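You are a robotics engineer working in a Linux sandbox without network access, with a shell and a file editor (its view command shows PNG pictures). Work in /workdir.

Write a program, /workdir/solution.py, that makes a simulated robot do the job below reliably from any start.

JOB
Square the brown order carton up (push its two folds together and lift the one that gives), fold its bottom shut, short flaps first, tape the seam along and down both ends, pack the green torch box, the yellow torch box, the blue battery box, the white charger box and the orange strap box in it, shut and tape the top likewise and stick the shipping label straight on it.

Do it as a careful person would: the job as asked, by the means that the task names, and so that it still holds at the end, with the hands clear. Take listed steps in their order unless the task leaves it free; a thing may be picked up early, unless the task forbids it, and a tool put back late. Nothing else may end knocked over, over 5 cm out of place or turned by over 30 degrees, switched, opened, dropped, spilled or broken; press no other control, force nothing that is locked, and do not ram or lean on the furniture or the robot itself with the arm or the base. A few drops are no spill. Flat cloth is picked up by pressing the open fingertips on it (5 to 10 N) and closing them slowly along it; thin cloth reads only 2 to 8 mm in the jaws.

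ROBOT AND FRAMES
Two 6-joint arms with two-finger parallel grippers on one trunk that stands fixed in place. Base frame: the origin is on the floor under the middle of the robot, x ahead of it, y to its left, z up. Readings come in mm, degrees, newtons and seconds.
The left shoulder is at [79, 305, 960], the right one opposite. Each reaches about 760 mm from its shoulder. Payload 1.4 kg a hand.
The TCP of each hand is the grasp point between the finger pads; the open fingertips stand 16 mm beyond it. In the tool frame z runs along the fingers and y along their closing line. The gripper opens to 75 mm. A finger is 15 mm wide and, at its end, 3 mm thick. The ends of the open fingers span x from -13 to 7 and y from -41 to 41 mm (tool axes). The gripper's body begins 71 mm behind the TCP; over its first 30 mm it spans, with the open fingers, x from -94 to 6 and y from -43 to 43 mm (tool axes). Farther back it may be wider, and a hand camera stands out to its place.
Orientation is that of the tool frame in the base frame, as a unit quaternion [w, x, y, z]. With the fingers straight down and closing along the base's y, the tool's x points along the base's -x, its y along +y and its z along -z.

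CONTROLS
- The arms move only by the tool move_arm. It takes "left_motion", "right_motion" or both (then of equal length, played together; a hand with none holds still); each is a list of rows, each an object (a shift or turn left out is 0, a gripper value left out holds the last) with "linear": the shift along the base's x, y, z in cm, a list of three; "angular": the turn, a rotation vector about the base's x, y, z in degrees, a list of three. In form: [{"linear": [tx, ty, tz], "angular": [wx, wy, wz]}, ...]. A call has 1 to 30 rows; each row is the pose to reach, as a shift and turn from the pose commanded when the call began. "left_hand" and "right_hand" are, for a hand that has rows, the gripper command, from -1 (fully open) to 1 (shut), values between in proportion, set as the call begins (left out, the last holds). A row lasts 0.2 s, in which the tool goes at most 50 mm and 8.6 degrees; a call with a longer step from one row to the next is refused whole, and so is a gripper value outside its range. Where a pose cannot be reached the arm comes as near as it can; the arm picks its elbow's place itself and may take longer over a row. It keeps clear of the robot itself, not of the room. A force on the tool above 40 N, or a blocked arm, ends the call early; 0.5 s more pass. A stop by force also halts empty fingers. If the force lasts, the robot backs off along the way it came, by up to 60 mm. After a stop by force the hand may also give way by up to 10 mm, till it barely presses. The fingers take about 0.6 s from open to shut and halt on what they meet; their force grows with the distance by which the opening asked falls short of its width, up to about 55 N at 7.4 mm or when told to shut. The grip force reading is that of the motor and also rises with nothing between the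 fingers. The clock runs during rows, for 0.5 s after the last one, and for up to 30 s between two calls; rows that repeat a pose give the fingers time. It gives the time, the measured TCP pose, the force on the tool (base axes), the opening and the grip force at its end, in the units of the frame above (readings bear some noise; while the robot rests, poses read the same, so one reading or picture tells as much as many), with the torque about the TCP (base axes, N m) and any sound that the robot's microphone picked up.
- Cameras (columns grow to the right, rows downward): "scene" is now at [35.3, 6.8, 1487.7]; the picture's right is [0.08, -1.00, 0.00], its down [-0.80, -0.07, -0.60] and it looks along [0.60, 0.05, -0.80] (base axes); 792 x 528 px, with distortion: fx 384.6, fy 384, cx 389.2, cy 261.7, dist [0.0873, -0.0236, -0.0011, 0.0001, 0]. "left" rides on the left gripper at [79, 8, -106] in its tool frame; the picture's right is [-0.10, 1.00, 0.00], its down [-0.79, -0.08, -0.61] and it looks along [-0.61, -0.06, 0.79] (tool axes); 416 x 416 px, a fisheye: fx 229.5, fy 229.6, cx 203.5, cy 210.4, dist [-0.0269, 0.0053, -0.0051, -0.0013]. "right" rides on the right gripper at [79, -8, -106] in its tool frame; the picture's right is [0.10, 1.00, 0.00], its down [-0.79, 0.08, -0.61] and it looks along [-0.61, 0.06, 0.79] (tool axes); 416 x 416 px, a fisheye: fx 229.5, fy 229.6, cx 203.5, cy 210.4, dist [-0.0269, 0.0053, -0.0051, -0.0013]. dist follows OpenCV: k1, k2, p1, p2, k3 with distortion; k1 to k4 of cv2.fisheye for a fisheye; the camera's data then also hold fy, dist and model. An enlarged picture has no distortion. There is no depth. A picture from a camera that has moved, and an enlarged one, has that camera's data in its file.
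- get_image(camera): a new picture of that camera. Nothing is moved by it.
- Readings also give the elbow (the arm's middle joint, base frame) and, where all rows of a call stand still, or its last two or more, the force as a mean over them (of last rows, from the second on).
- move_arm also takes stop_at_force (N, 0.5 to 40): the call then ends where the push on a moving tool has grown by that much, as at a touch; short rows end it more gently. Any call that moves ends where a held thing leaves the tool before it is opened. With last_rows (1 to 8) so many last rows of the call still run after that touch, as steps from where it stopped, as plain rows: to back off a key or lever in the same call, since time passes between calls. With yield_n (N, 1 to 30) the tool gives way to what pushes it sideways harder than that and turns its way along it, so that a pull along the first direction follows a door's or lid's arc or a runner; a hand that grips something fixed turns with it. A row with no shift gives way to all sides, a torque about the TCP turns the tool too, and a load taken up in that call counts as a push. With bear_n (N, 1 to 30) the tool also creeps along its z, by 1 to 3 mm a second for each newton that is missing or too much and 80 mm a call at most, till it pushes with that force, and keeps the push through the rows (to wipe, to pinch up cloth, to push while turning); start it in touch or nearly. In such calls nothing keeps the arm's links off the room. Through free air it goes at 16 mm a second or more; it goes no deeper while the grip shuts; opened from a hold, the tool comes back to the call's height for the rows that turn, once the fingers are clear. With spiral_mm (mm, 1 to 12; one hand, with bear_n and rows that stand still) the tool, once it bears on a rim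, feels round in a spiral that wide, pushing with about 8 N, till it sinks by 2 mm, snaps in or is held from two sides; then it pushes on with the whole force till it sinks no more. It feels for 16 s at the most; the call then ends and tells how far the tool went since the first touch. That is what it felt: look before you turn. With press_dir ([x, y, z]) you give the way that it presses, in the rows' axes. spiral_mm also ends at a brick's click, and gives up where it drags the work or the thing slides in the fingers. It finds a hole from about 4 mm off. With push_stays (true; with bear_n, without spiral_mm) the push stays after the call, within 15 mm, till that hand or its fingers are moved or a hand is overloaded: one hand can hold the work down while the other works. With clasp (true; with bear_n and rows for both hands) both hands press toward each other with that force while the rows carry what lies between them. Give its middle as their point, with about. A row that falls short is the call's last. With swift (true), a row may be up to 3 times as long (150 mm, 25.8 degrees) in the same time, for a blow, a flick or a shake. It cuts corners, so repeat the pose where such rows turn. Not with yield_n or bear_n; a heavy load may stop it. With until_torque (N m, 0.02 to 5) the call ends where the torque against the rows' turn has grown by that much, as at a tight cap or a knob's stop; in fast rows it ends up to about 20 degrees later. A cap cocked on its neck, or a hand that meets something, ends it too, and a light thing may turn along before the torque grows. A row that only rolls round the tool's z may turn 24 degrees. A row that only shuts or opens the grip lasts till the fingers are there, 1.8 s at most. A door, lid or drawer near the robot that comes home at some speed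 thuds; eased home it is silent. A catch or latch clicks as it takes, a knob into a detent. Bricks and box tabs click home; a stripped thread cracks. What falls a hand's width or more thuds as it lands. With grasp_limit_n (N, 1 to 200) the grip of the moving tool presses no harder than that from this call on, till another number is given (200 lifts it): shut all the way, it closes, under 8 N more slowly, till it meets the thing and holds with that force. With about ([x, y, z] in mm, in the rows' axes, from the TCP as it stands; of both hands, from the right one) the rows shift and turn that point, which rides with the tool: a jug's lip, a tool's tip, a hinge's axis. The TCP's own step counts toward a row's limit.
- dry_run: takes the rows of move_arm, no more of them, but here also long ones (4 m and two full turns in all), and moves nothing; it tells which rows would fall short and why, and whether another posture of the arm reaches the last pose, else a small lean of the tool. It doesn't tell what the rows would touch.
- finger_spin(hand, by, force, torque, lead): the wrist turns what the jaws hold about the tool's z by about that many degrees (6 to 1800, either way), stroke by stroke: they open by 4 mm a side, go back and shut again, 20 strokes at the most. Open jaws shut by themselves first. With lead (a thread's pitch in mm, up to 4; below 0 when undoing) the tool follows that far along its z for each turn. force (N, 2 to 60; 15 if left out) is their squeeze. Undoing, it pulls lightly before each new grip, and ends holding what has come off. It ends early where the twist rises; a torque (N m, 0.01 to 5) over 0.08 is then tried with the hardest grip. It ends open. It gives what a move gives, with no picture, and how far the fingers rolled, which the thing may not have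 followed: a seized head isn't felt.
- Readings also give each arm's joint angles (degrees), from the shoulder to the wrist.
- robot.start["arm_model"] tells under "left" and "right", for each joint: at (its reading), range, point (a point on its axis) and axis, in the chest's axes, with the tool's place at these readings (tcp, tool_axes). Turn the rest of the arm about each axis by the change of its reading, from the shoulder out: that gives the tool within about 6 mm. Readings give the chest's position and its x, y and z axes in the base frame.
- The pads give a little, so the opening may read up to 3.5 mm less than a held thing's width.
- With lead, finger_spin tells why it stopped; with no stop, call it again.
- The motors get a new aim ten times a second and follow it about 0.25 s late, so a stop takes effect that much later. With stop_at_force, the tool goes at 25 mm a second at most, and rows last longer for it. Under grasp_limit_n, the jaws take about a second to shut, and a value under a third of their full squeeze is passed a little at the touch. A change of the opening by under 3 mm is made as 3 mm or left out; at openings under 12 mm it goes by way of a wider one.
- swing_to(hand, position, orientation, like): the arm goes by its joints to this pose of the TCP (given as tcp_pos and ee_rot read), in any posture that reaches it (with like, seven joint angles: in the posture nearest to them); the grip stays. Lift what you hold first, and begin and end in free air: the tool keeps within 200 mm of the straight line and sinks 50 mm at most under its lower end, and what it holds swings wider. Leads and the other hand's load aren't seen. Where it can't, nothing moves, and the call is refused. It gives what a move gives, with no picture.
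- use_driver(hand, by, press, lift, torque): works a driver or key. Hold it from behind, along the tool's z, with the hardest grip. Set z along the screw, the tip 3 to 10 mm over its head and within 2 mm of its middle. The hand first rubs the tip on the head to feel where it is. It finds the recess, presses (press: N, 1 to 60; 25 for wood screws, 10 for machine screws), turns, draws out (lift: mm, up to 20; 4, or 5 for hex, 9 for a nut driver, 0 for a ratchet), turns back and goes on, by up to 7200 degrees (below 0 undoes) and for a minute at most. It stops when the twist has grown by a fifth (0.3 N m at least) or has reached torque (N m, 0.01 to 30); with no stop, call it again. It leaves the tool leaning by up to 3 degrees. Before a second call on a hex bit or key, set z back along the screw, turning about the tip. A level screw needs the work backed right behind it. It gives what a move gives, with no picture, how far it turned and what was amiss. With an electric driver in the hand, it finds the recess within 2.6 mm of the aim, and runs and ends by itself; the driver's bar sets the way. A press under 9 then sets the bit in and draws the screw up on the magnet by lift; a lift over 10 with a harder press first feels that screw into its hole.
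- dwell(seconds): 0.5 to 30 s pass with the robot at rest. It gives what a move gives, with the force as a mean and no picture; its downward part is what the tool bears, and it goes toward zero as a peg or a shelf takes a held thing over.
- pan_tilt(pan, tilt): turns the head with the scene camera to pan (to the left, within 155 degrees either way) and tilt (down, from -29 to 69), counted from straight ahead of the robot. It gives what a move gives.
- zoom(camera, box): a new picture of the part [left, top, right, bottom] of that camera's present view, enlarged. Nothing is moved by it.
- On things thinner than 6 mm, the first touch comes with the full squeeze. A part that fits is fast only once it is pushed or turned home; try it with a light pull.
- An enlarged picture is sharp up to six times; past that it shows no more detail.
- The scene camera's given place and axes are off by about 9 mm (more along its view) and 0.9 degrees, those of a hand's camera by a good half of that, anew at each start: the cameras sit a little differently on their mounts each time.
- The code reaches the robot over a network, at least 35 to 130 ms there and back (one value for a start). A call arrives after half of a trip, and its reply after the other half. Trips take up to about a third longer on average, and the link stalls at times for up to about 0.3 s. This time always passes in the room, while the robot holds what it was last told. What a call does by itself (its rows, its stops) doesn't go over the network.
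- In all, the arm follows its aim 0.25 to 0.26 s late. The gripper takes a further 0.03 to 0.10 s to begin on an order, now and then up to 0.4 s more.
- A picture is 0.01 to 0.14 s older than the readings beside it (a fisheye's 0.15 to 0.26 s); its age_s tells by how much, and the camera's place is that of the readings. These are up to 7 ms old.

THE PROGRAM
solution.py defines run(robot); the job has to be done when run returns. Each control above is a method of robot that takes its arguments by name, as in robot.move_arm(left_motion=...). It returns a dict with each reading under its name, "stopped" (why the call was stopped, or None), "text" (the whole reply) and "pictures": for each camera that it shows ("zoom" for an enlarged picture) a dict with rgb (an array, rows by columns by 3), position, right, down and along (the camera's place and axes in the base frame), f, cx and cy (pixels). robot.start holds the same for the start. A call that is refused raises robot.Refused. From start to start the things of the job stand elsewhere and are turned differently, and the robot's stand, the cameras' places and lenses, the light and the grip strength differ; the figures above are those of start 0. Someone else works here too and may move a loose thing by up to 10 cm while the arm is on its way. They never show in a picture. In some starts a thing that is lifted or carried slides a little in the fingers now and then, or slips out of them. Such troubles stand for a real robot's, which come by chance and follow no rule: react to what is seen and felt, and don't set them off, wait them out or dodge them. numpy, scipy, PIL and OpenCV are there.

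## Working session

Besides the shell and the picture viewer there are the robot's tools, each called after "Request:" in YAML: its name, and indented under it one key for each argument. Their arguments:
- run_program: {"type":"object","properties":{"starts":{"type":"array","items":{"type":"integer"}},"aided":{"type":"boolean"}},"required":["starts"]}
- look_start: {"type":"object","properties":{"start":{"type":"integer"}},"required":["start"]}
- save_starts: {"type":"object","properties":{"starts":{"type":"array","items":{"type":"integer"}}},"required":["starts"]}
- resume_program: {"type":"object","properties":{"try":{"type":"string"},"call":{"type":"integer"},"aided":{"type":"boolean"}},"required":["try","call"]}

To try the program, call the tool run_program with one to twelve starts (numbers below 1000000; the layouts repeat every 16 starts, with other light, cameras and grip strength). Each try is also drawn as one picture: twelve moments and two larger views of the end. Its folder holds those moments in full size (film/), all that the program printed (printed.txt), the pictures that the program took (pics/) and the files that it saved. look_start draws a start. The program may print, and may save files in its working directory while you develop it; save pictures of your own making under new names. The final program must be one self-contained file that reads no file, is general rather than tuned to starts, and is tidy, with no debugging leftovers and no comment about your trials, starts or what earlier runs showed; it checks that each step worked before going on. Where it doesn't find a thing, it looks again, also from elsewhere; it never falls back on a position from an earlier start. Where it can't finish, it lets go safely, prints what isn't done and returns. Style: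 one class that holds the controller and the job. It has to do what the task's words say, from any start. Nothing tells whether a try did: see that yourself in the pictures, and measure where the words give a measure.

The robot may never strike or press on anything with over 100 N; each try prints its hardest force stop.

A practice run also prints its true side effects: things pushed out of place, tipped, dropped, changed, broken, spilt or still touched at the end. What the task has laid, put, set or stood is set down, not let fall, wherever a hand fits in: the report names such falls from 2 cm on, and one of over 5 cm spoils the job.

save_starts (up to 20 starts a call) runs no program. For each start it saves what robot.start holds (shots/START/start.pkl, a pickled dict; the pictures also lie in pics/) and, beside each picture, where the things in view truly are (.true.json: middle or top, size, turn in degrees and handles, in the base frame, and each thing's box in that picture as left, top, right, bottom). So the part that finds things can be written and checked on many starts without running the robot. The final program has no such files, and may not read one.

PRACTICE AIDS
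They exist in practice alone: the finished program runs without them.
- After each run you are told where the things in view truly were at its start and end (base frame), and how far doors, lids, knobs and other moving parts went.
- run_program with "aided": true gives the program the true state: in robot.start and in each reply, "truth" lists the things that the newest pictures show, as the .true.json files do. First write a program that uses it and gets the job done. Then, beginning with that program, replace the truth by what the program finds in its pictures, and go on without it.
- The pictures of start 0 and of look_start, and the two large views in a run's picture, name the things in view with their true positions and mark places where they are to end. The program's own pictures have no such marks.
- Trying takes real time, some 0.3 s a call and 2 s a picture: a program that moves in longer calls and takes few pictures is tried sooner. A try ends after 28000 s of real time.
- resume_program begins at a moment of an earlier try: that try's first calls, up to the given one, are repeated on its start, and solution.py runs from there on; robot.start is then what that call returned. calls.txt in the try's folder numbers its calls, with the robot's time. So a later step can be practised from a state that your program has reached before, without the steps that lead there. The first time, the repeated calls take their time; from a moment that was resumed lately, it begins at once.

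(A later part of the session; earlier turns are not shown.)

```bash
cd /workdir && wc -l src/*.py && cat src/a_base.py
```

```text
  560 src/a_base.py
  202 src/b_motion.py
  238 src/c_sight.py
  170 src/d_carton.py
  114 src/d_flaps.py
  144 src/e_tape.py
  184 src/f_pack.py
   86 src/g_label.py
   27 src/z_end.py
 1725 total
"""Sets up, packs, tapes and labels an order carton with two arms.

Lengths are in mm, angles in degrees and forces in N. Poses are 4 x 4 matrices in the base frame.
A solid is a (pose, half sizes) pair; beads are rows of (x, y, z, radius).
"""
import itertools

import cv2
import numpy as np
from scipy.optimize import least_squares, minimize
from scipy.spatial.transform import Rotation

X, Y, Z = np.eye(3)
TABLE = 740.0
BOARD_TOP = TABLE + 8.0

# The arms
HANDS = ('left', 'right')
SIDE = {'left': 1.0, 'right': -1.0}
OTHER = {'left': 'right', 'right': 'left'}
LEFT_SHOULDER = np.array([60.0, 300.0, 960.0])
JOINT_LOW = np.array([-148.0, -88.0, 2.0, -88.0, 2.0, -118.0])
JOINT_HIGH = np.array([173.0, 118.0, 175.0, 88.0, 178.0, 118.0])
JOINT_STIFFNESS = np.array([80.0, 80.0, 80.0, 10.0, 10.0, 10.0])  # N m per radian
PARKED = np.array([-75.0, 0.0, 88.0, 80.0, 90.0, -20.0])
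ALOFT = np.array([-25.0, -10.0, 55.0, 60.0, 90.0, 0.0])
WRIST_TO_TCP = np.array([44.0, 0.0, 166.3])
FULL_OPENING = 75.0

# The carton, between its creases
LENGTH, WIDTH, DEPTH, FLAP, CARD = 250.0, 180.0, 96.5, 90.0, 3.5
OPEN, SHUT = (0.0,) * 4, (90.0,) * 4  # angles of the near, far, left and right flap
SPLAYED, HALF_SHUT = (-6.0, -6.0, 0.0, 0.0), (55.0, 55.0, 85.0, 85.0)

GOODS = {'green': (172.0, 56.0, 56.0), 'yellow': (172.0, 56.0, 56.0), 'blue': (72.0, 40.0, 22.0),
         'white': (70.0, 40.0, 34.0), 'orange': (66.0, 36.0, 24.0)}
TORCHES, SMALL_GOODS = ('green', 'yellow'), ('blue', 'white', 'orange')
BOX_SQUEEZE = 14.0  # a full squeeze would crush a box

# The label, and its profiles from the pinched end on: distance from its middle and height
LABEL_SIZE = (114.0, 76.0)
LABEL_HEIGHT = BOARD_TOP + 75.0
PINCH_DEPTH = 14.0
FLAT = ((-57, 0), (57, 0))
LANDING = ((-56, 29), (-22, 15), (18, 4), (55, 0))
HANGING = ((-55, 67), (-22, 49), (8, 24), (32, -2))

# The tape gun, in a frame at its middle with x toward the roller and z up as it lies
GUN_HEIGHT = BOARD_TOP + 29.0
GUN_WEIGHT = 4.5
GUN_CENTROID = np.array([12.0, 0.0, 0.0])
ROLLER = np.array([141.5, -50.5, 0.0])
ROLLER_RADIUS = 12.0
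HIGH_SLANT, LOW_SLANT = 14.0, 7.0  # grips for the carton standing on its flaps, and on its bottom

OUTLINE_GAIN = 8.0  # a drawn outline is a little fat: as if the flat carton were this much nearer

# Ranges of hue, saturation and brightness relative to the table top
COLOURS = {
    'brown': ((-9, 20), (0.29, 1.8), (-3, 3)),
    'red': ((-40, -8), (0.6, 9), (-3, 3)),
    'green': ((85, 150), (0.3, 9), (-3, 3)),
    'yellow': ((16, 45), (0.55, 9), (-3, 3)),
    'orange': ((-6, 16), (0.65, 9), (-3, 3)),
    'blue': ((165, 215), (0.24, 0.6), (-0.7, 3)),
    'white': ((-999, 999), (-1, 0.27), (0.15, 3)),
    'dark': ((-999, 999), (-1, 0.4), (-9, -0.55)),
    'slate': ((140, 220), (0.06, 0.24), (-0.95, -0.05)),
}


# ---------------------------------------------------------------- geometry

def vec(*values):
    return np.array(values, float)


def unit(v):
    return np.asarray(v, float) / np.linalg.norm(v)


def rot(axis, degrees):
    """Rotation about an axis; an array of angles gives a stack of matrices."""
    skew = np.cross(np.eye(3), unit(axis))
    angle = np.radians(np.asarray(degrees, float))[..., None, None]
    return np.eye(3) + np.sin(angle) * skew + (1 - np.cos(angle)) * (skew @ skew)


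def to_rotvec(R):
    return np.degrees(Rotation.from_matrix(R).as_rotvec())


def from_rotvec(v):
    return Rotation.from_rotvec(np.radians(v)).as_matrix()


def frame(z, x):
    """Rotation with the given z axis whose x axis is nearest to x."""
    z = unit(z)
    x = unit(x - z * np.dot(x, z))
    return np.column_stack([x, np.cross(z, x), z])


def pose(p=(0, 0, 0), R=np.eye(3)):
    p = np.asarray(p, float)
    T = np.zeros(np.broadcast_shapes(p.shape[:-1], R.shape[:-2]) + (4, 4))
    T[..., :3, :3], T[..., :3, 3], T[..., 3, 3] = R, p, 1
    return T


def level(x, y, yaw, z=TABLE):
    return pose((x, y, z), rot(Z, yaw))


def heading(T):
    return np.degrees(np.arctan2(T[1, 0], T[0, 0]))


def wrap(angle, period=360):
    return (angle + period / 2) % period - period / 2


def inverse(T):
    return pose(-T[:3, :3].T @ T[:3, 3], T[:3, :3].T)


def apply(T, points):
    return np.asarray(points, float) @ T[:3, :3].T + T[:3, 3]


def shifted(T, shift):
    return pose(T[..., :3, 3] + shift, T[..., :3, :3])


def blend(A, B, share):
    turn = from_rotvec(share * to_rotvec(B[:3, :3] @ A[:3, :3].T))
    return pose(A[:3, 3] + share * (B[:3, 3] - A[:3, 3]), turn @ A[:3, :3])


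def rows_between(A, B, step, turn):
    """How many rows of the given length it takes from one pose to another."""
    return max(np.linalg.norm(A[:3, 3] - B[:3, 3]) / step, np.linalg.norm(to_rotvec(B[:3, :3] @ A[:3, :3].T)) / turn)


def solid(T, centre, size):
    return T @ pose(centre), np.asarray(size, float) / 2


def corners(solids):
    signs = np.array(list(itertools.product((-1, 1), repeat=3)))
    return [apply(T, signs * half) for T, half in solids]


def strung(*capsules):
    """Beads along capsules, each given as (one end, other end, radius)."""
    rows = []
    for a, b, radius in capsules:
        count = int(np.ceil(np.linalg.norm(np.subtract(b, a)) / max(radius, 12))) + 1
        rows.append(np.linspace((*a, radius), (*b, radius), count))
    return np.vstack(rows)


def placed(T, beads):
    centres = beads[:, :3] @ np.swapaxes(T[..., :3, :3], -1, -2) + T[..., None, :3, 3]
    return np.concatenate([centres, np.broadcast_to(beads[:, 3:], centres.shape[:-1] + (1,))], -1)


def gap_to_solids(beads, solids, floor=TABLE):
    """Least distance from each set of beads to the table and the solids."""
    gaps = beads[..., 2] - floor
    for T, half in solids:
        beyond = np.abs((beads[..., :3] - T[:3, 3]) @ T[:3, :3]) - half
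        outside = np.maximum(beyond, 0)
        gaps = np.minimum(gaps, np.sqrt(np.einsum('...i,...i', outside, outside)) + np.minimum(beyond.max(-1), 0))
    return (gaps - beads[..., 3]).min(-1)


def gap_to_beads(beads, others):
    a, b = beads[..., :3], others[:, :3]
    squares = (a * a).sum(-1)[..., None] + (b * b).sum(-1) - 2 * a @ b.T
    return ((np.sqrt(np.maximum(squares, 0)) - others[:, 3]).min(-1) - beads[..., 3]).min(-1)


# ---------------------------------------------------------------- the arms

DOWN = frame(-Z, -X)
LINK_BEADS = (strung(((0, 0, 0), (0, 0, 264), 38)),
              strung(((0, 0, 0), (-60, 0, 0), 42), ((-60, 0, 0), (-60, 0, 245), 38), ((-60, -15, 245), (-60, 15, 245), 36)),
              strung(((0, 0, 0), (0, 0, 74), 30), ((-65, 0, 74), (0, 0, 74), 30)))
UPPER_BEADS = len(LINK_BEADS[0]) + 4  # upper arm and elbow: these stay clear of the bench
TRUNK = solid(pose(), (-110, 0, 900), (280, 400, 1400))


def links(hand, q):
    """Frames of the upper arm, forearm, wrist link and tool for joint angles (or a stack of them)."""
    sign = -SIDE[hand]
    q = np.moveaxis(np.asarray(q, float), -1, 0)
    upper = pose((60, -300 * sign, 960), rot(Z, sign * q[0])) @ pose((20, 0, 0), rot(Y, q[1]))
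    fore = upper @ pose((0, 0, 264), rot(Y, q[2]))
    wrist = fore @ pose((-60, 0, 245), rot(Y, q[3]))
    tool = wrist @ pose((0, 0, 74), rot(X, sign * (q[4] - 90)) @ rot(Z, sign * q[5])) @ pose(WRIST_TO_TCP)
    return upper, fore, wrist, tool


def forward(hand, q):
    return links(hand, q)[3]


def solve(hand, T):
    """Joint angles for a tool pose (or a stack), and their margin from the limits: negative where out of reach."""
    sign = -SIDE[hand]
    T = np.asarray(T)
    R = T[..., :3, :3]
    wrist = T[..., :3, 3] - R @ WRIST_TO_TCP - (60, -300 * sign, 960)
    yaw = np.arctan2(wrist[..., 1], wrist[..., 0])
    M = rot(Z, -np.degrees(yaw)) @ R
    lean = -np.arcsin(np.clip(M[..., 1, 2], -1, 1))
    pitch = (np.arctan2(M[..., 0, 2], M[..., 2, 2]) + 1.2) % (2 * np.pi) - 1.2
    roll = np.arctan2(M[..., 1, 0], M[..., 1, 1])
    radius = np.hypot(wrist[..., 0], wrist[..., 1])
    out, up = radius - 20 - 74 * np.sin(pitch), wrist[..., 2] - 74 * np.cos(pitch)
    upper, fore, span = 264.0, np.hypot(60, 245), np.hypot(out, up)
    bend = np.arccos(np.clip((span ** 2 - upper ** 2 - fore ** 2) / (2 * upper * fore), -1, 1))
    shoulder = np.arctan2(out, up) - np.arctan2(fore * np.sin(bend), upper + fore * np.cos(bend))
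    elbow = bend + np.arctan2(60, 245)
    q = np.degrees(np.stack([sign * yaw, shoulder, elbow, pitch - shoulder - elbow, np.pi / 2 + sign * lean, sign * roll], -1))
    margin = np.minimum(q - JOINT_LOW, JOINT_HIGH - q).min(-1)
    return q, np.minimum(np.minimum(margin, 0.7 * (upper + fore - span)), 0.5 * (radius - 30))


def jacobian(hand, q, point):
    """Joint torques (N m) per newton pushed at a point."""
    upper, fore, wrist, tool = links(hand, q)
    sign, hub = -SIDE[hand], apply(wrist, (0, 0, 74))
    axes = [sign * Z, upper[:3, 1], upper[:3, 1], upper[:3, 1], sign * wrist[:3, 0], sign * tool[:3, 2]]
    pivots = [vec(60, -300 * sign, 960), upper[:3, 3], fore[:3, 3], wrist[:3, 3], hub, hub]
    return np.cross(axes, point - np.array(pivots)) / 1000


def loaded(hand, T, *pushes):
    """The pose to command so that the soft arm rests at T while it exerts each (force, point)."""
    q, margin = solve(hand, T)
    if margin < -5:
        return T
    torques = sum(jacobian(hand, q, point) @ force for force, point in pushes)
    return forward(hand, q + np.degrees(torques / JOINT_STIFFNESS))


def within_reach(hand, T, axis):
    """The pose, turned about an axis through the TCP by as little as brings it within reach."""
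    poses = pose(T[:3, 3], rot(axis, np.arange(0, 40, 2)) @ T[:3, :3])
    return poses[np.minimum(solve(hand, poses)[1], 6).argmax()]


def hand_beads(hand, opening):
    camera = (85, 8 * SIDE[hand], -118)
    parts = [((-44, 0, -170), (-44, 0, -95), 31), ((-20, -20, -80), (-20, 20, -80), 27), ((-68, -20, -80), (-68, 20, -80), 27),
             ((-90, 0, -112), (-90, 0, -112), 22), (camera, camera, 24), ((15, 0, -118), (55, 0, -118), 14)]
    for side in (1, -1):
        for back, z, out, radius in ((-72, -55, 10, 15), (-38, -33, 6, 12), (-20, -12, 3, 8), (0, 9, 1, 6)):
            y = side * (opening / 2 + out)
            parts.append(((back, y, z), (7 - radius, y, z), radius))
    return strung(*parts)


def at_tip(tip, R, x=-3.0, y=0.0):
    """Tool pose that has the given point of its fingertips at tip."""
    return pose(tip - R @ vec(x, y, 16), R)


# ---------------------------------------------------------------- the things

def carton_solids(body, shear, upper, lower):
    """Walls and flaps. body is at the middle of the walls, with z along the tube and y along its length."""
    across, along = WIDTH / 2 * np.sin(np.radians(shear)), WIDTH / 2 * np.cos(np.radians(shear))
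    walls = ((level(-across, along, 180, 0), LENGTH, DEPTH), (level(across, -along, 0, 0), LENGTH, DEPTH),
             (level(0, LENGTH / 2, shear, 0), WIDTH, DEPTH - 8), (level(0, -LENGTH / 2, shear + 180, 0), WIDTH, DEPTH - 8))
    solids = []
    for (wall, span, depth), up, down in zip(walls, upper, lower):
        wall = body @ wall @ pose((CARD / 2, 0, 0))
        solids.append(solid(wall, (0, 0, 0), (CARD, span + CARD, depth)))
        for end, angle in ((1, up), (-1, down)):
            hinge = wall @ pose((0, 0, end * depth / 2), rot(Y, -end * angle))
            solids.append(solid(hinge, (0, 0, end * FLAP / 2), (CARD, span - 3, FLAP)))
    return solids


def on_flap(angle, reach, off=5.0):
    """How far inward and upward of its crease a point lies that is just off a flap's outer face."""
    sin, cos = np.sin(np.radians(angle)), np.cos(np.radians(angle))
    return reach * sin - off * cos, reach * cos + off * sin


def into_flap(angle, inward):
    return inward * np.cos(np.radians(angle)) - Z * np.sin(np.radians(angle))


def over_end(hand, tip, pitch, slew, roll=0.0, across=0.0):
    """A hand that points in over its end of the carton; tip lies `across` from its jaws' middle, toward the far side."""
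    side = SIDE[hand]
    return at_tip(tip, rot(Z, side * slew) @ rot(X, side * pitch) @ rot(Y, roll) @ frame(-side * Y, -Z), 5, side * across)


def gun_on_seam(y, z, lean, slew, tilt):
    """The gun with its roller at (y, z), leaning ahead along the seam."""
    R = rot(Z, slew) @ rot(Y, tilt) @ rot(X, -lean) @ frame(-X, -Z)
    return pose(vec(0, y, z) - R @ ROLLER, R)


def handle_grip(slant=None):
    """The tool's pose in the gun's frame: the plain grip, or the reversed one for taping with the fingers at a slant."""
    return pose((-52, -17, -6), rot(Y, -15) @ DOWN if slant is None else rot(Y, slant) @ frame(-Z, X))


def gun_solids(G):
    return [solid(G, (35, 8.5, 0), (108, 62, 58)), solid(G, (35, 8.5, 0), (62, 108, 58)),
            solid(G, (-87, -17, 0), (134, 26, 30)), solid(G, (115, -38, 0), (80, 50, 56))]


def gun_red_parts(G):
    angles = np.radians(np.arange(0, 360, 20))
    hub = np.column_stack([35 + 36 * np.cos(angles), 8.5 + 36 * np.sin(angles), np.full(len(angles), 27.0)])
    return [apply(G, hub)] + corners([solid(G, (-87, -17, 0), (130, 20, 26))])


GUN_BEADS = strung(((-140, -17, 0), (-20, -17, 0), 17), ((35, 8.5, 0), (35, 8.5, 0), 56), ((70, -30, 0), (118, -40, 0), 30),
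                   ((141.5, -50.5, -15), (141.5, -50.5, 15), 13))


def box_grip(size, offset=0.0, lean=0.0, tilt=0.0):
    """The tool's pose in the frame of a box that it holds by its sides, offset from the box's middle."""
    length, _, height = size
    top = pose((-offset, 0, height / 2), rot(X, tilt))
    return top @ at_tip(-Z * (28 if length > 100 else 11), rot(Y, lean) @ frame(-Z, X))


def box_beads(size):
    length, width, height = size
    radius = 0.6 * height
    x, y = length / 2 - 0.7 * radius, max(0, width / 2 - 0.8 * radius)
    return strung(((-x, -y, 0), (x, -y, 0), radius), ((-x, y, 0), (x, y, 0), radius))


def box_layers(T, size, eye):
    """A printed box as seen from eye: the coloured part of its top, its dark bands, the coloured parts of its sides."""
    length, width, height = size
    eye = apply(inverse(T), eye)
    x, y, _ = np.sign(eye) * size / 2
    bands, sides = [solid(T, (0, -0.375 * width, height / 2), (length, width / 4, 0))], []
    if abs(eye[0]) > length / 2:
        sides.append(solid(T, (x, 0, 0), (0, width, height)))
    if abs(eye[1]) > width / 2:
        sides.append(solid(T, (0, y, height / 8), (length, 0, 0.75 * height)))
        bands.append(solid(T, (0, y, -0.375 * height), (length, 0, height / 4)))
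    return [corners([solid(T, (0, width / 8, height / 2), (length, 0.75 * width, 0))]), corners(bands), corners(sides)]


def label_parts(L, profile):
    edges = [apply(L, [(x, side * LABEL_SIZE[1] / 2, z) for side in (1, -1)]) for x, z in profile]
    return [np.vstack(pair) for pair in zip(edges, edges[1:])]


def sign_solid(foot):
    """The instruction card, which leans back from its foot."""
    return solid(foot @ pose(R=rot(Y, 35)), (0, 0, 150), (2, 424, 300))


# ---------------------------------------------------------------- pictures

def project(view, points):
    d = np.asarray(points, float) - view['position']
    x, y, z = d @ view['right'], d @ view['down'], d @ view['along']
    k = view.get('dist')
    if view.get('model') == 'fisheye':
        r = np.hypot(x, y) + 1e-9
        t = np.arctan2(r, z)
        scale = t * np.polyval([*k[::-1], 1], t * t) / r
        x, y = x * scale, y * scale
    else:
        x, y = x / np.maximum(z, 1), y / np.maximum(z, 1)
        if k is not None:
            r2 = np.minimum(x * x + y * y, 2.5)
            scale = 1 + r2 * (k[0] + r2 * (k[1] + r2 * k[4]))
            x, y = x * scale + 2 * k[2] * x * y + k[3] * (r2 + 2 * x * x), y * scale + k[2] * (r2 + 2 * y * y) + 2 * k[3] * x * y
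    return np.stack([view['cx'] + view['f'] * x, view['cy'] + view.get('fy', view['f']) * y], -1)


def on_plane(view, pixels, height):
    """Where the rays through pixels meet a level plane."""
    axes = np.array([view['right'], view['down'], view['along']])
    focus = vec(view['f'], view.get('fy', view['f']))
    slopes = (np.asarray(pixels, float) - (view['cx'], view['cy'])) / focus
    for _ in range(12):
        rays = np.concatenate([slopes, np.ones(slopes.shape[:-1] + (1,))], -1) @ axes
        slopes = slopes + (pixels - project(view, view['position'] + 100 * rays)) / focus
    return view['position'] + rays * ((height - view['position'][2]) / rays[..., 2])[..., None]


def remounted(view, error):
    """A view corrected by its camera's mounting error: a shift and a rotation vector in its own axes."""
    axes = np.column_stack([view['right'], view['down'], view['along']])
    right, down, along = (axes @ from_rotvec(error[3:])).T
    return dict(view, position=view['position'] + axes @ error[:3], right=right, down=down, along=along)


def halved(view):
    small = cv2.resize(view['rgb'], None, fx=0.5, fy=0.5, interpolation=cv2.INTER_AREA)
    return dict(view, rgb=small, f=view['f'] / 2, cx=view['cx'] / 2 - 0.25, cy=view['cy'] / 2 - 0.25)


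def table_grid(step):
    xs, ys = np.meshgrid(np.arange(1000, 200, -step), np.arange(750, -650, -step), indexing='ij')
    return np.stack([xs, ys, np.full(xs.shape, TABLE + 6)], -1)


def sampled(view, image, points):
    """An image's values at points in the room, and which of the points are in view."""
    pixels = project(view, points).astype(np.float32)
    rays = points - view['position']
    seen = (rays @ view['along'] > 0.5 * np.linalg.norm(rays, axis=-1)) & (pixels > 12).all(-1)
    seen &= (pixels < np.array(image.shape[1::-1]) - 12).all(-1)
    return cv2.remap(image, pixels[..., 0], pixels[..., 1], cv2.INTER_CUBIC, borderMode=cv2.BORDER_REPLICATE), seen


def mounting_error(views):
    """The head camera's mounting error that makes its views of the table agree with one another."""
    step, error = 1.5, np.zeros(6)
    grid, spread = table_grid(step), vec(6, 6, 9, 0.6, 0.6, 0.6)
    tracking = dict(winSize=(19, 19), maxLevel=2)

    def flattened(view):
        image, seen = sampled(view, cv2.cvtColor(view['rgb'], cv2.COLOR_RGB2GRAY).astype(np.float32), grid)
        image = np.log(cv2.GaussianBlur(image, (0, 0), 1.2).clip(0) + 10)
        image = np.clip(128 + 250 * (image - cv2.GaussianBlur(image, (0, 0), 10)), 0, 255).astype(np.uint8)
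        return image, cv2.erode(seen.astype(np.uint8), np.ones((21, 21)))

    def residuals(error, matches):
        gaps = [on_plane(remounted(views[i], error), a, TABLE + 6) - on_plane(remounted(views[j], error), b, TABLE + 6)
                for i, j, a, b in matches]
        return np.concatenate([0.5 * error / spread] + [gap[:, :2].ravel() for gap in gaps])

    for _ in range(2):
        now = [remounted(view, error) for view in views]
        flats, matches = [flattened(view) for view in now], []
        for i, j in itertools.combinations(range(len(views)), 2):
            here = cv2.goodFeaturesToTrack(flats[i][0], 400, 0.02, 8, mask=flats[i][1] & flats[j][1])
            if here is None:
                continue
            there, found, _ = cv2.calcOpticalFlowPyrLK(flats[i][0], flats[j][0], here, None, **tracking)
            back, found_back, _ = cv2.calcOpticalFlowPyrLK(flats[j][0], flats[i][0], there, None, **tracking)
            good = (found & found_back)[:, 0].astype(bool) & (np.linalg.norm(back - here, axis=-1)[:, 0] < 0.4)
            a, b = (grid[0, 0] - step * np.pad(cells[good, 0, ::-1], ((0, 0), (0, 1))) for cells in (here, there))
            matches.append((i, j, project(now[i], a), project(now[j], b)))
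        for scale in (2, 0.5):
            error = least_squares(residuals, error, loss='cauchy', f_scale=scale, x_scale=spread, args=(matches,)).x
    return error


def chroma(view):
    """Per pixel: red against blue, green against both, and brightness, all logarithmic."""
    red, green, blue = np.moveaxis(np.log(view['rgb'].astype(np.float32) + 4), -1, 0)
    return cv2.GaussianBlur(np.dstack([red - blue, green - (red + blue) / 2, (red + green + blue) / 3]), (0, 0), 0.6)


def table_tint(view):
    """The commonest greyish chroma on the table plane."""
    values, seen = sampled(view, cv2.blur(chroma(view), (3, 3)), table_grid(8.0)[:-15])
    values = values[seen & (np.abs(values[..., 0]) < 0.35) & (np.abs(values[..., 1]) < 0.12) & (values[..., 2] > 4.3)]
    trials = np.arange(-0.35, 0.35, 0.005)
    near = np.abs(values[:, :1] - trials) < 0.025
    return np.median(values[near[:, near.sum(0).argmax()], :2], 0)


def table_light(values, tint, unhidden):
    """The brightness that the bare table top has near each pixel."""
    bare = (np.linalg.norm(values[..., :2] - tint, axis=-1) < 0.055) & (values[..., 2] > 4.2)
    bare = cv2.erode(bare * unhidden, np.ones((3, 3)))
    usual = np.median(values[bare > 0, 2])
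    total, weight = (cv2.GaussianBlur(image, (0, 0), 35) for image in ((values[..., 2] - usual) * bare, bare))
    return usual + total / (weight + 0.003)


def tones(values, tint, light):
    """Hue, saturation and brightness of each pixel, relative to the table top's tint and light."""
    warm, green = np.moveaxis(values[..., :2] - tint, -1, 0)
    return (np.degrees(np.arctan2(green, warm)) + 90) % 360 - 90, np.hypot(warm, green), values[..., 2] - light


def likeness(view, colour):
    """Per pixel: 1 where it has the colour, -1 where it has another, 0 where that can't be told."""
    _, saturation, light = view['tones']
    score = np.ones_like(light)
    for values, (low, high), soft in zip(view['tones'], COLOURS[colour], (3, min(0.12, abs(COLOURS[colour][1][0]) / 2), 0.1)):
        score = np.minimum(score, np.minimum(values - low, high - values) / soft)
    score = score.clip(-1, 1)
    if colour == 'slate':
        score[(score < 0) & ((saturation > 0.1) | (light < -0.7) | (light > 0.25))] = 0
    elif colour not in ('brown', 'red'):
        score = cv2.morphologyEx(score, cv2.MORPH_CLOSE, np.ones((view['print'],) * 2))
    return score * view['unhidden']


def coloured(colour):
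    return lambda view: [likeness(view, colour)]


def box_scores(view, colour):
    """Scores for the layers of box_layers."""
    score, dark, pale = likeness(view, colour), likeness(view, 'dark'), likeness(view, 'white').clip(0)
    shaded = -0.3 * dark - 0.4 * pale if colour == 'white' else 0.7 * score.clip(0)
    return [np.maximum(score, 0.5 * (dark.clip(0) + pale - 1.2)), 0.5 * (dark.clip(0) - score.clip(0)), shaded]


def outline(view, parts):
    """The picture's area that convex parts, each given by its points, cover together."""
    cover = np.zeros(view['rgb'].shape[:2], np.uint8)
    for points in parts:
        hull = cv2.convexHull(np.round(16 * project(view, points).clip(-2000, 3000)).astype(np.int32))
        cv2.fillConvexPoly(cover, hull, 255, cv2.LINE_AA, 4)
    return cover


def agreement(view, scores, layers):
    """How well a model fits: 1 if its colour fills its first layer and nothing around it, 0 or less if it doesn't."""
    insides = [outline(view, parts) > 127 for parts in layers]
    whole = np.any(insides, 0).astype(np.uint8)
    ring = cv2.dilate(whole, np.ones((11, 11))) > cv2.dilate(whole, np.ones((5, 5)))
    values = scores[0][insides[0]]
    return 1.15 * values.sum() / (np.abs(values).sum() + 0.15 * len(values) + 1) - 2 * scores[0][ring].clip(0).sum() / (ring.sum() + 1)


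def covered(view, scores, layers):
    return sum(outline(view, parts).ravel() @ score.ravel() for parts, score in zip(layers, scores)) / 255


def in_sight(view, layers):
    """The share of a model's first layer that nothing of the robot hides."""
    cover = outline(view, layers[0])
    return (cover * view['unhidden']).sum() / (cover.sum() + 1)


def fitted(view, scores, model, guess, steps, rounds=2):
    """The parameters near guess at which the layers of model(*parameters) cover the best-scoring pixels."""
    steps, move = np.asarray(steps, float), np.zeros(len(steps))
    for size in (1.0, -0.4)[:rounds]:
        simplex = move + size * np.vstack([np.zeros(len(steps)), np.eye(len(steps))])
        move = minimize(lambda move: 0.5 * move @ move - covered(view, scores, model(*(guess + move * steps))), move,
                        method='Nelder-Mead', options=dict(initial_simplex=simplex, xatol=0.03, fatol=1e9, maxfev=500)).x
    return guess + move * steps


def patches(view, score, height, size):
    """Middles of the largest patches of a colour over the table, joined across gaps of a given size."""
    joined = cv2.morphologyEx((score > 0.3).astype(np.uint8), cv2.MORPH_CLOSE, np.ones((size, size)))
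    _, _, stats, middles = cv2.connectedComponentsWithStats(joined)
    order = 1 + np.argsort(-stats[1:, cv2.CC_STAT_AREA])
    points = on_plane(view, middles[order[stats[order, cv2.CC_STAT_AREA] > 25]], height)
    return points[(points[:, 0] > 120) & (points[:, 0] < 1000) & (np.abs(points[:, 1]) < 800)][:10]
```

```bash
cd /workdir && cat src/b_motion.py
```

```text
class CartonPacker:
    """The controller and the job. A step that goes wrong raises RuntimeError."""

    def __init__(self, robot):
        self.robot = robot
        self.reading = dict(robot.start)
        self.aim = {hand: self.tool(hand) for hand in HANDS}
        self.opening = {hand: FULL_OPENING for hand in HANDS}
        self.load = {hand: None for hand in HANDS}  # beads of what each hand carries, in its tool frame
        self.sounds = []
        self.random = np.random.default_rng(0)
        self.head = None
        self.mount = np.zeros(6)
        self.tint = None
        self.solids = {'trunk': [TRUNK]}
        self.poses = {}
        self.gun_grip = None  # the right tool's pose in the gun's frame
        self.packed = []
        self.middle_lane = None  # between the torch boxes, in the carton's frame
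        self.place = None  # the carton's x, y and yaw
        self.lying = True
        self.shear = 2.0  # angle between its walls
        self.upper = self.lower = OPEN  # its flaps that face up (or the robot), and the others

    # ------------------------------------------------------------ moving

    def call(self, control, **arguments):
        try:
            reply = getattr(self.robot, control)(**arguments)
        except self.robot.Refused as refusal:
            raise RuntimeError(f'{control} was refused: {refusal}') from None
        self.reading.update(reply)
        self.sounds += (reply.get('heard') or '').split(', ')
        return reply

    def tool(self, hand):
        w, x, y, z = self.reading[hand + '_ee_rot']
        return pose(self.reading[hand + '_tcp_pos'], Rotation.from_quat([x, y, z, w]).as_matrix())

    def width(self, hand):
        return self.reading[hand + '_grip_width']

    def lag(self, hand, point=(0, 0, 16)):
        """How far a point of the tool stays behind its commanded place."""
        return apply(self.aim[hand], point) - apply(self.tool(hand), point)

    def play(self, rows, grip=None, **options):
        """Run rows of poses, given by hand, with the grippers set to the given openings."""
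        self.opening.update(grip or {})
        for snags in range(8):
            before = self.aim
            trouble, rows = self.send(rows, grip or {}, options)
            if not trouble:
                return
            if 'left the tool' not in trouble or any(self.load[hand] is not None for hand in rows):
                break
            # Nothing was meant to be held: the jaws only came free of something that they touched.
            hand = 'left' if '(left hand)' in trouble else 'right'
            if snags:
                grip = {**(grip or {}), hand: min(self.opening[hand] + 3, FULL_OPENING)}
                self.opening.update(grip)
            lags = sum(np.linalg.norm(np.array(poses[:30])[:, :3, 3] - self.aim[hand][:3, 3], axis=1) for hand, poses in rows.items())
            rows = self.rows_through({**{hand: [T] for hand, T in before.items()}, **{hand: poses[lags.argmin():] for hand, poses in rows.items()}})
        raise RuntimeError(trouble)

    def send(self, rows, grip, options):
        """Returns what stopped the rows, if anything did, and the rows from that call on."""
        while any(rows.values()):
            arguments = {hand + '_hand': float(1 - 2 * opening / FULL_OPENING) for hand, opening in grip.items()}
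            for hand, poses in rows.items():
                A = self.aim[hand]
                arguments[hand + '_motion'] = [
                    {'linear': ((T[:3, 3] - A[:3, 3]) / 10).tolist(), 'angular': to_rotvec(T[:3, :3] @ A[:3, :3].T).tolist()}
                    for T in poses[:30]]
            reply = self.call('move_arm', **arguments, **options)
            trouble = reply['stopped'] or next((key for key in reply if 'out of reach' in key), None)
            if trouble:
                self.aim = {hand: self.tool(hand) for hand in HANDS}
                return trouble, rows
            self.aim = {**self.aim, **{hand: poses[:30][-1] for hand, poses in rows.items()}}
            rows = {hand: poses[30:] for hand, poses in rows.items()}
        return None, rows

    def rows_through(self, ways, step=35.0, turn=7.0):
        """Rows that lead straight through each hand's list of poses; step and turn limit a row."""
        rows, at = {hand: [] for hand in ways}, self.aim
        for index in range(max(map(len, ways.values()))):
            to = {hand: way[min(index, len(way) - 1)] for hand, way in ways.items()}
            count = max(1, int(np.ceil(max(rows_between(at[hand], to[hand], step, turn) for hand in ways) - 1e-6)))
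            for hand in ways:
                rows[hand] += [blend(at[hand], to[hand], (row + 1) / count) for row in range(count)]
            at = to
        return rows

    def go(self, left=None, right=None, step=35.0, turn=7.0, rest=1, grip=None):
        """Move through one pose or a list of poses for each hand, then rest for some rows."""
        ways = {hand: way if isinstance(way, list) else [way] for hand, way in zip(HANDS, (left, right)) if way is not None}
        self.play({hand: poses + poses[-1:] * rest for hand, poses in self.rows_through(ways, step, turn).items()}, grip)

    def go_both(self, pairs, **options):
        self.go(*([pair[hand] for pair in pairs] for hand in HANDS), **options)

    def grip(self, hand, opening, rest=4, **options):
        self.play({hand: [self.aim[hand]] * rest}, {hand: opening}, **options)

    def descend(self, hand, T, above, beyond=0.0):
        """Come down on a pose from `above` it, making up for the arm's sag. Returns how much higher the tool came to rest."""
        self.go(**{hand: shifted(T, above)}, step=20, rest=2)
        sag = self.lag(hand).clip(-15, 15)
        for shift in (above / 2, -beyond * unit(above)):
            self.go(**{hand: shifted(T, sag + shift)}, step=12, rest=2)
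            if (self.lag(hand) - sag)[2] < -9:
                break
        return (self.tool(hand) - T)[2, 3]

    def feel_down(self, poses):
        """Lower the hands bit by bit about the given poses until they touch. Returns how much higher each one did."""
        self.go(**{hand: shifted(T, 9 * Z) for hand, T in poses.items()}, step=12, rest=3)
        sag = {hand: self.lag(hand)[2] for hand in poses}
        for height in range(6, -13, -3):
            free = [hand for hand in poses if self.lag(hand)[2] > sag[hand] - 2.5]
            if free:
                self.go(**{hand: shifted(poses[hand], height * Z) for hand in free}, rest=2)
        return {hand: Z * (self.tool(hand) - T)[2, 3] for hand, T in poses.items()}

    def beads(self, hand, q=None, opening=None):
        """An arm with its hand and load as beads, at joint angles (or a stack of them)."""
        q = solve(hand, self.aim[hand])[0] if q is None else q
        parts = hand_beads(hand, max(self.opening[hand], self.width(hand)) if opening is None else opening)
        if self.load[hand] is not None:
            parts = np.vstack([parts, self.load[hand]])
        return np.concatenate([placed(T, beads) for T, beads in zip(links(hand, q), (*LINK_BEADS, parts))], -2)

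    def obstacles(self, *ignored):
        return [part for name, parts in self.solids.items() if name not in ignored for part in parts]

    def room(self, hand, poses, obstacles, opening=None):
        """Clearance from the obstacles at each pose, cut down where a joint is near its limit."""
        q, margin = solve(hand, poses)
        return np.minimum(gap_to_solids(self.beads(hand, q, opening)[..., UPPER_BEADS:, :], obstacles), 4 * margin - 8)

    def route(self, hand, goal, opening):
        """Joint angles along a smooth way to goal that keeps clear of all that is known and of the other arm."""
        start = solve(hand, self.aim[hand])[0]
        obstacles, other = self.obstacles(), self.beads(OTHER[hand])
        coarse, fine = (0.5 - 0.5 * np.cos(np.linspace(0, np.pi, count)) for count in (28, 161))

        def way(bends, t):
            t = t[:, None]
            q = start + (goal - start) * t + 3 * t * (1 - t) * ((1 - t) * bends[..., None, :6] + t * bends[..., None, 6:])
            return q.clip(np.minimum(JOINT_LOW + 4, np.minimum(start, goal)), np.maximum(JOINT_HIGH - 4, np.maximum(start, goal)))

        def gaps(q):
            beads = self.beads(hand, q, max(opening, self.width(hand)))
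            solved, margin = solve(hand, forward(hand, q))
            unsound = (np.abs(solved - q).max(-1) > 1) | (margin < 0)
            return np.minimum(gap_to_solids(beads[..., UPPER_BEADS:, :], obstacles), gap_to_beads(beads, other) - 20) - 60 * unsound

        ends = gaps(np.array([start, goal]))
        wanted = np.minimum(40, np.minimum(ends[0] + 120 * coarse, ends[1] + 120 * (1 - coarse)))

        def lacks(bends):
            return np.concatenate([(wanted - gaps(way(bends, coarse))).clip(0), 0.12 * bends], -1)

        def slopes(bends):
            values = lacks(bends + np.vstack([np.zeros(12), np.eye(12)]))
            return (values[1:] - values[0]).T

        best, best_lack = np.zeros(12), np.inf
        for attempt in range(6):
            trials = 12.0 * attempt * self.random.normal(size=(40 if attempt else 1, 12))
            bends = trials[(lacks(trials) ** 2).sum(1).argmin()]
            bends = least_squares(lambda change: lacks(bends + change), np.zeros(12), lambda change: slopes(bends + change),
                                  x_scale=15, max_nfev=14, ftol=0.01).x + bends
            lack = lacks(bends)[:-12].max()
            if lack < best_lack:
                best, best_lack = bends, lack
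            if best_lack < 8 + 3 * attempt:
                break
        if gaps(way(best, fine)).min() < min(ends.min() - 5, 5):
            raise RuntimeError(f'the {hand} arm has no free way')
        return way(best, fine)

    def travel(self, left=None, right=None, grip=None, step=38.0):
        """Take one arm after the other through free air to a pose, or to joint angles."""
        for hand, goal in zip(HANDS, (left, right)):
            if goal is None:
                continue
            if goal.ndim == 2:
                goal, margin = solve(hand, goal)
                if margin < 0:
                    raise RuntimeError(f'the {hand} arm does not reach that far')
            opening = (grip or {}).get(hand, self.opening[hand])
            poses = forward(hand, self.route(hand, goal, opening))
            done = np.cumsum([0] + [rows_between(A, B, step, step / 5.5) for A, B in zip(poses, poses[1:])])
            if done[-1] > 0.02 or opening != self.opening[hand]:
                rows = list(poses[np.searchsorted(done, np.linspace(0, done[-1], int(done[-1]) + 2)[1:-1])]) + [poses[-1]]
                self.go(**{hand: rows}, step=48, turn=8.4, grip={hand: opening} if grip and hand in grip else None)

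    def park(self, *hands):
        self.travel(**{hand: PARKED for hand in hands or HANDS})
```

```bash
cd /workdir && cat src/e_tape.py src/z_end.py
```

```text
    # ------------------------------------------------------------ the tape gun

    def holding(self, G, *pushes):
        """The right hand's command that has the gun at G, bearing its weight and pushing as given."""
        return loaded('right', G @ self.gun_grip, (GUN_WEIGHT * Z, apply(G, GUN_CENTROID)), *pushes)

    def take_gun(self, slant=None):
        grip = handle_grip(slant)
        for _ in range(4):
            self.see_gun()
            G = self.poses['gun']
            self.travel(right=shifted(G @ grip, 85 * Z), grip={'right': 60})
            self.see_gun()
            if rows_between(G, self.poses['gun'], 9, 5) > 1:
                continue
            if self.descend('right', G @ grip, 40 * Z) < 9:
                self.grip('right', 0, rest=5)
                if 17 < self.width('right') < 29:
                    self.gun_grip = inverse(G) @ self.tool('right')
                    self.load['right'] = placed(inverse(self.gun_grip), GUN_BEADS)
                    del self.solids['gun']
                    self.go(right=self.holding(shifted(G, 70 * Z)), step=15)
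                    return
            self.grip('right', 60)
            self.go(right=shifted(G @ grip, 85 * Z))
            self.park('right')
        raise RuntimeError('the tape gun could not be taken')

    def lay_gun(self, G):
        self.travel(right=self.holding(shifted(G, 60 * Z)), step=28)
        self.go(right=[self.holding(shifted(G, 12 * Z)), shifted(G @ self.gun_grip, -2 * Z)], step=10, rest=3)
        self.load['right'] = None
        self.grip('right', 60)
        self.set_gun(G)
        self.go(right=shifted(self.aim['right'], 85 * Z))

    def ready_place(self):
        """Where the gun lies crosswise on its board, so that the hand can take it either way round."""
        def merit(G):
            raised = shifted(G, 70 * Z)
            holds = [handle_grip(slant) for slant in (None, HIGH_SLANT, LOW_SLANT)]
            grips = [shifted(G @ hold, height * Z) for hold in holds for height in (0, 85)]
            grips += [loaded('right', raised @ hold, (GUN_WEIGHT * Z, raised[:3, 3])) for hold in holds]
            apart = gap_to_solids(placed(shifted(G, 30 * Z), GUN_BEADS), self.solids['feeder'])
            return min(self.room('right', np.array(grips), self.solids['feeder'], 60).min(), 1.5 * apart)

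        places = [self.poses['tools board'] @ level(x, y, yaw, GUN_HEIGHT - TABLE)
                  for y, yaw, x in itertools.product((-60, -45, -30, -75), (-90, -100, -80, -110, -70), (-85, -100, -70))]
        return max(places, key=lambda G: min(merit(G), 25))

    def lay_gun_ready(self):
        self.take_gun()
        self.lay_gun(self.ready_place())
        self.park('right')
        self.see_gun()

    def put_gun_back(self):
        for _ in range(3):
            self.take_gun()
            self.lay_gun(self.poses['gun home'])
            self.park('right')
            self.see_gun()
            if rows_between(self.poses['gun'], self.poses['gun home'], 25, 12) < 1:
                return
        raise RuntimeError('the tape gun is not back in its place')

    # ------------------------------------------------------------ taping

    def rolling(self, top, y, z, attitude, force=(0, 0)):
        """The right hand's command that has the roller at (y, z) in the seam's plane, pushing along y and z."""
        G = top @ gun_on_seam(y, z, *attitude)
        return self.holding(G, (top[:3, :3] @ vec(0, *force), apply(G, ROLLER)))

    def plan_far_end(self, top):
        """The gun's attitude for the left end wall, and a pose in which the left hand pins the carton meanwhile."""
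        obstacles, middle = self.obstacles('carton'), vec(60, 13, -4, -45, 5, 37, -5, 25)
        spread = vec(4, 5, 3, 18, 30, 12, 20, 35)

        def pin(x, y, tilt, azimuth, roll):
            return at_tip(apply(top, (x, y, 0)), rot(Z, azimuth) @ rot(Y, -tilt) @ rot(Z, roll) @ DOWN)

        def cost(change):
            values = middle + spread * change
            stages = ((110, 12, (0, -5)), (150, 10, (0, 0)), (150, -22, (0, 0)), (142, -22, (-5, 0)), (142, -60, (-5, 0)))
            right, right_margin = solve('right', np.array([self.rolling(top, y, z, values[:3], force) for y, z, force in stages]))
            T = pin(*values[3:])
            left, left_margin = solve('left', np.array([shifted(T, 30 * Z), loaded('left', T, (-8 * Z, T[:3, 3]))]))
            right, left = self.beads('right', right), self.beads('left', left, 0)
            rooms = [gap_to_beads(right, left.reshape(-1, 4)).min() - 10, 4 * right_margin.min(), 4 * left_margin.min(),
                     2 * gap_to_solids(right[:, UPPER_BEADS:], obstacles).min(),
                     3 * gap_to_solids(right[:, UPPER_BEADS:-len(GUN_BEADS)], [solid(top, (0, 0, -100), (WIDTH, LENGTH, 200))]).min(),
                     3 * (left[0, :, 2] - left[0, :, 3] - top[2, 3] - 15)[np.linalg.norm(left[0, :, :2] - top[:2, 3], axis=1) < 170].min()]
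            return (np.clip(40 - np.array(rooms), 0, None) ** 2).sum() + 12 * change @ change

        best = minimize(cost, np.zeros(8), method='Nelder-Mead',
                        options=dict(initial_simplex=np.vstack([np.zeros(8), np.eye(8)]), maxfev=350)).x
        values = middle + spread * best
        return values[:3], pin(*values[3:])

    def rips(self, action):
        """How many lengths of tape were heard to come off the roll during an action."""
        self.sounds = []
        action()
        return self.sounds.count('rip')

    def tape_seam(self):
        """Up the right end, along the seam and down the left end. It begins with the left hand holding the flaps."""
        self.take_gun(HIGH_SLANT if self.lower == OPEN else LOW_SLANT)
        self.see_carton()
        top = shifted(self.rim(), CARD / 2 * Z)
        attitude, pin = self.plan_far_end(top)
        end = LENGTH / 2 + CARD + ROLLER_RADIUS

        def roll(*stages, step=8):
            self.go(right=[self.rolling(top, *stage) for stage in stages], step=step, turn=4, rest=2)

        upright = (-10, 0, 0 if self.lower == OPEN else 5)
        self.travel(right=self.rolling(top, -end - 50, -50, upright), step=28)
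        self.sounds = []
        roll((-end, -53, upright), (-end, -53, upright, (6, 0)))
        roll((-end, -23, upright, (6, 0)), (-end, -3, upright, (6, 0)), (-137, 7, upright, (4, -1)), (-127, 12, upright, (3, -2)))
        roll((-115, 12, (-8, 0, 0), (2, -4)), (-90, 12, (-5, 0, 0), (2, -6)), (-50, 12, (0, 0, 0), (2, -7)), (25, 12, (0, 0, 0), (0, -7)))

        T = self.tool('left')
        self.go(left=[T, shifted(T, (0, 10, 25)), shifted(T, (0, 60, 55))], step=14, grip={'left': 46})
        self.travel(left=ALOFT, grip={'left': 0})
        roll((70, 12, 0.35 * attitude, (0, -6)), (110, 12, attitude, (0, -5)))
        self.travel(left=shifted(pin, 30 * Z))
        self.go(left=[pin, loaded('left', pin, (-8 * Z, pin[:3, 3]))], step=8, rest=2)
        roll((138, 12, attitude, (0, -4)), (150, 10, attitude, (0, -1)), (152, -5, attitude), (148, -22, attitude))
        roll((142, -22, attitude, (-5, 0)))
        roll((142, -62, attitude, (-5, 0)))
        roll((end + 15, -55, attitude))
        self.go(left=[pin, shifted(pin, 30 * Z)], step=12, grip={'left': 6})
        self.travel(left=ALOFT)
        roll((end + 25, -20, attitude), (end + 25, 35, attitude), (end - 40, 55, 0.6 * attitude), (0, 40, 0.1 * attitude), step=20)
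        self.lay_gun(self.poses['gun'])
        self.park()

    def close_end(self):
        self.slide_carton(self.work_place(), heavy=self.lower != OPEN)
        self.fold_flaps()
        self.tape_seam()

    def steps(self):
        return [('find the things', self.survey),
                ('lay the tape gun ready', self.lay_gun_ready),
                ('square the carton up', self.square_up),
                ('stand it bottom up', self.turn_carton),
                ('bring it within reach', lambda: self.slide_carton(self.work_place())),
                ('fold the bottom shut', self.fold_flaps),
                ('tape the bottom', self.tape_seam),
                ('tip it over', self.turn_carton),
                ('stand it upright', lambda: self.turn_carton(70)),
                ('pack the boxes', self.pack),
                ('bring it within reach', lambda: self.slide_carton(self.work_place(), heavy=True)),
                ('spread the long flaps', self.spread_flaps),
                ('fold the top shut', self.fold_flaps),
                ('tape the top', self.tape_seam),
                ('put the tape gun back', self.put_gun_back),
                ('take the label', self.take_label),
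                ('lay the label on the carton', self.lay_label),
                ('rub the label down', self.rub_label)]

    def work(self):
        for name, step in self.steps():
            step()


def run(robot):
    CartonPacker(robot).work()
```

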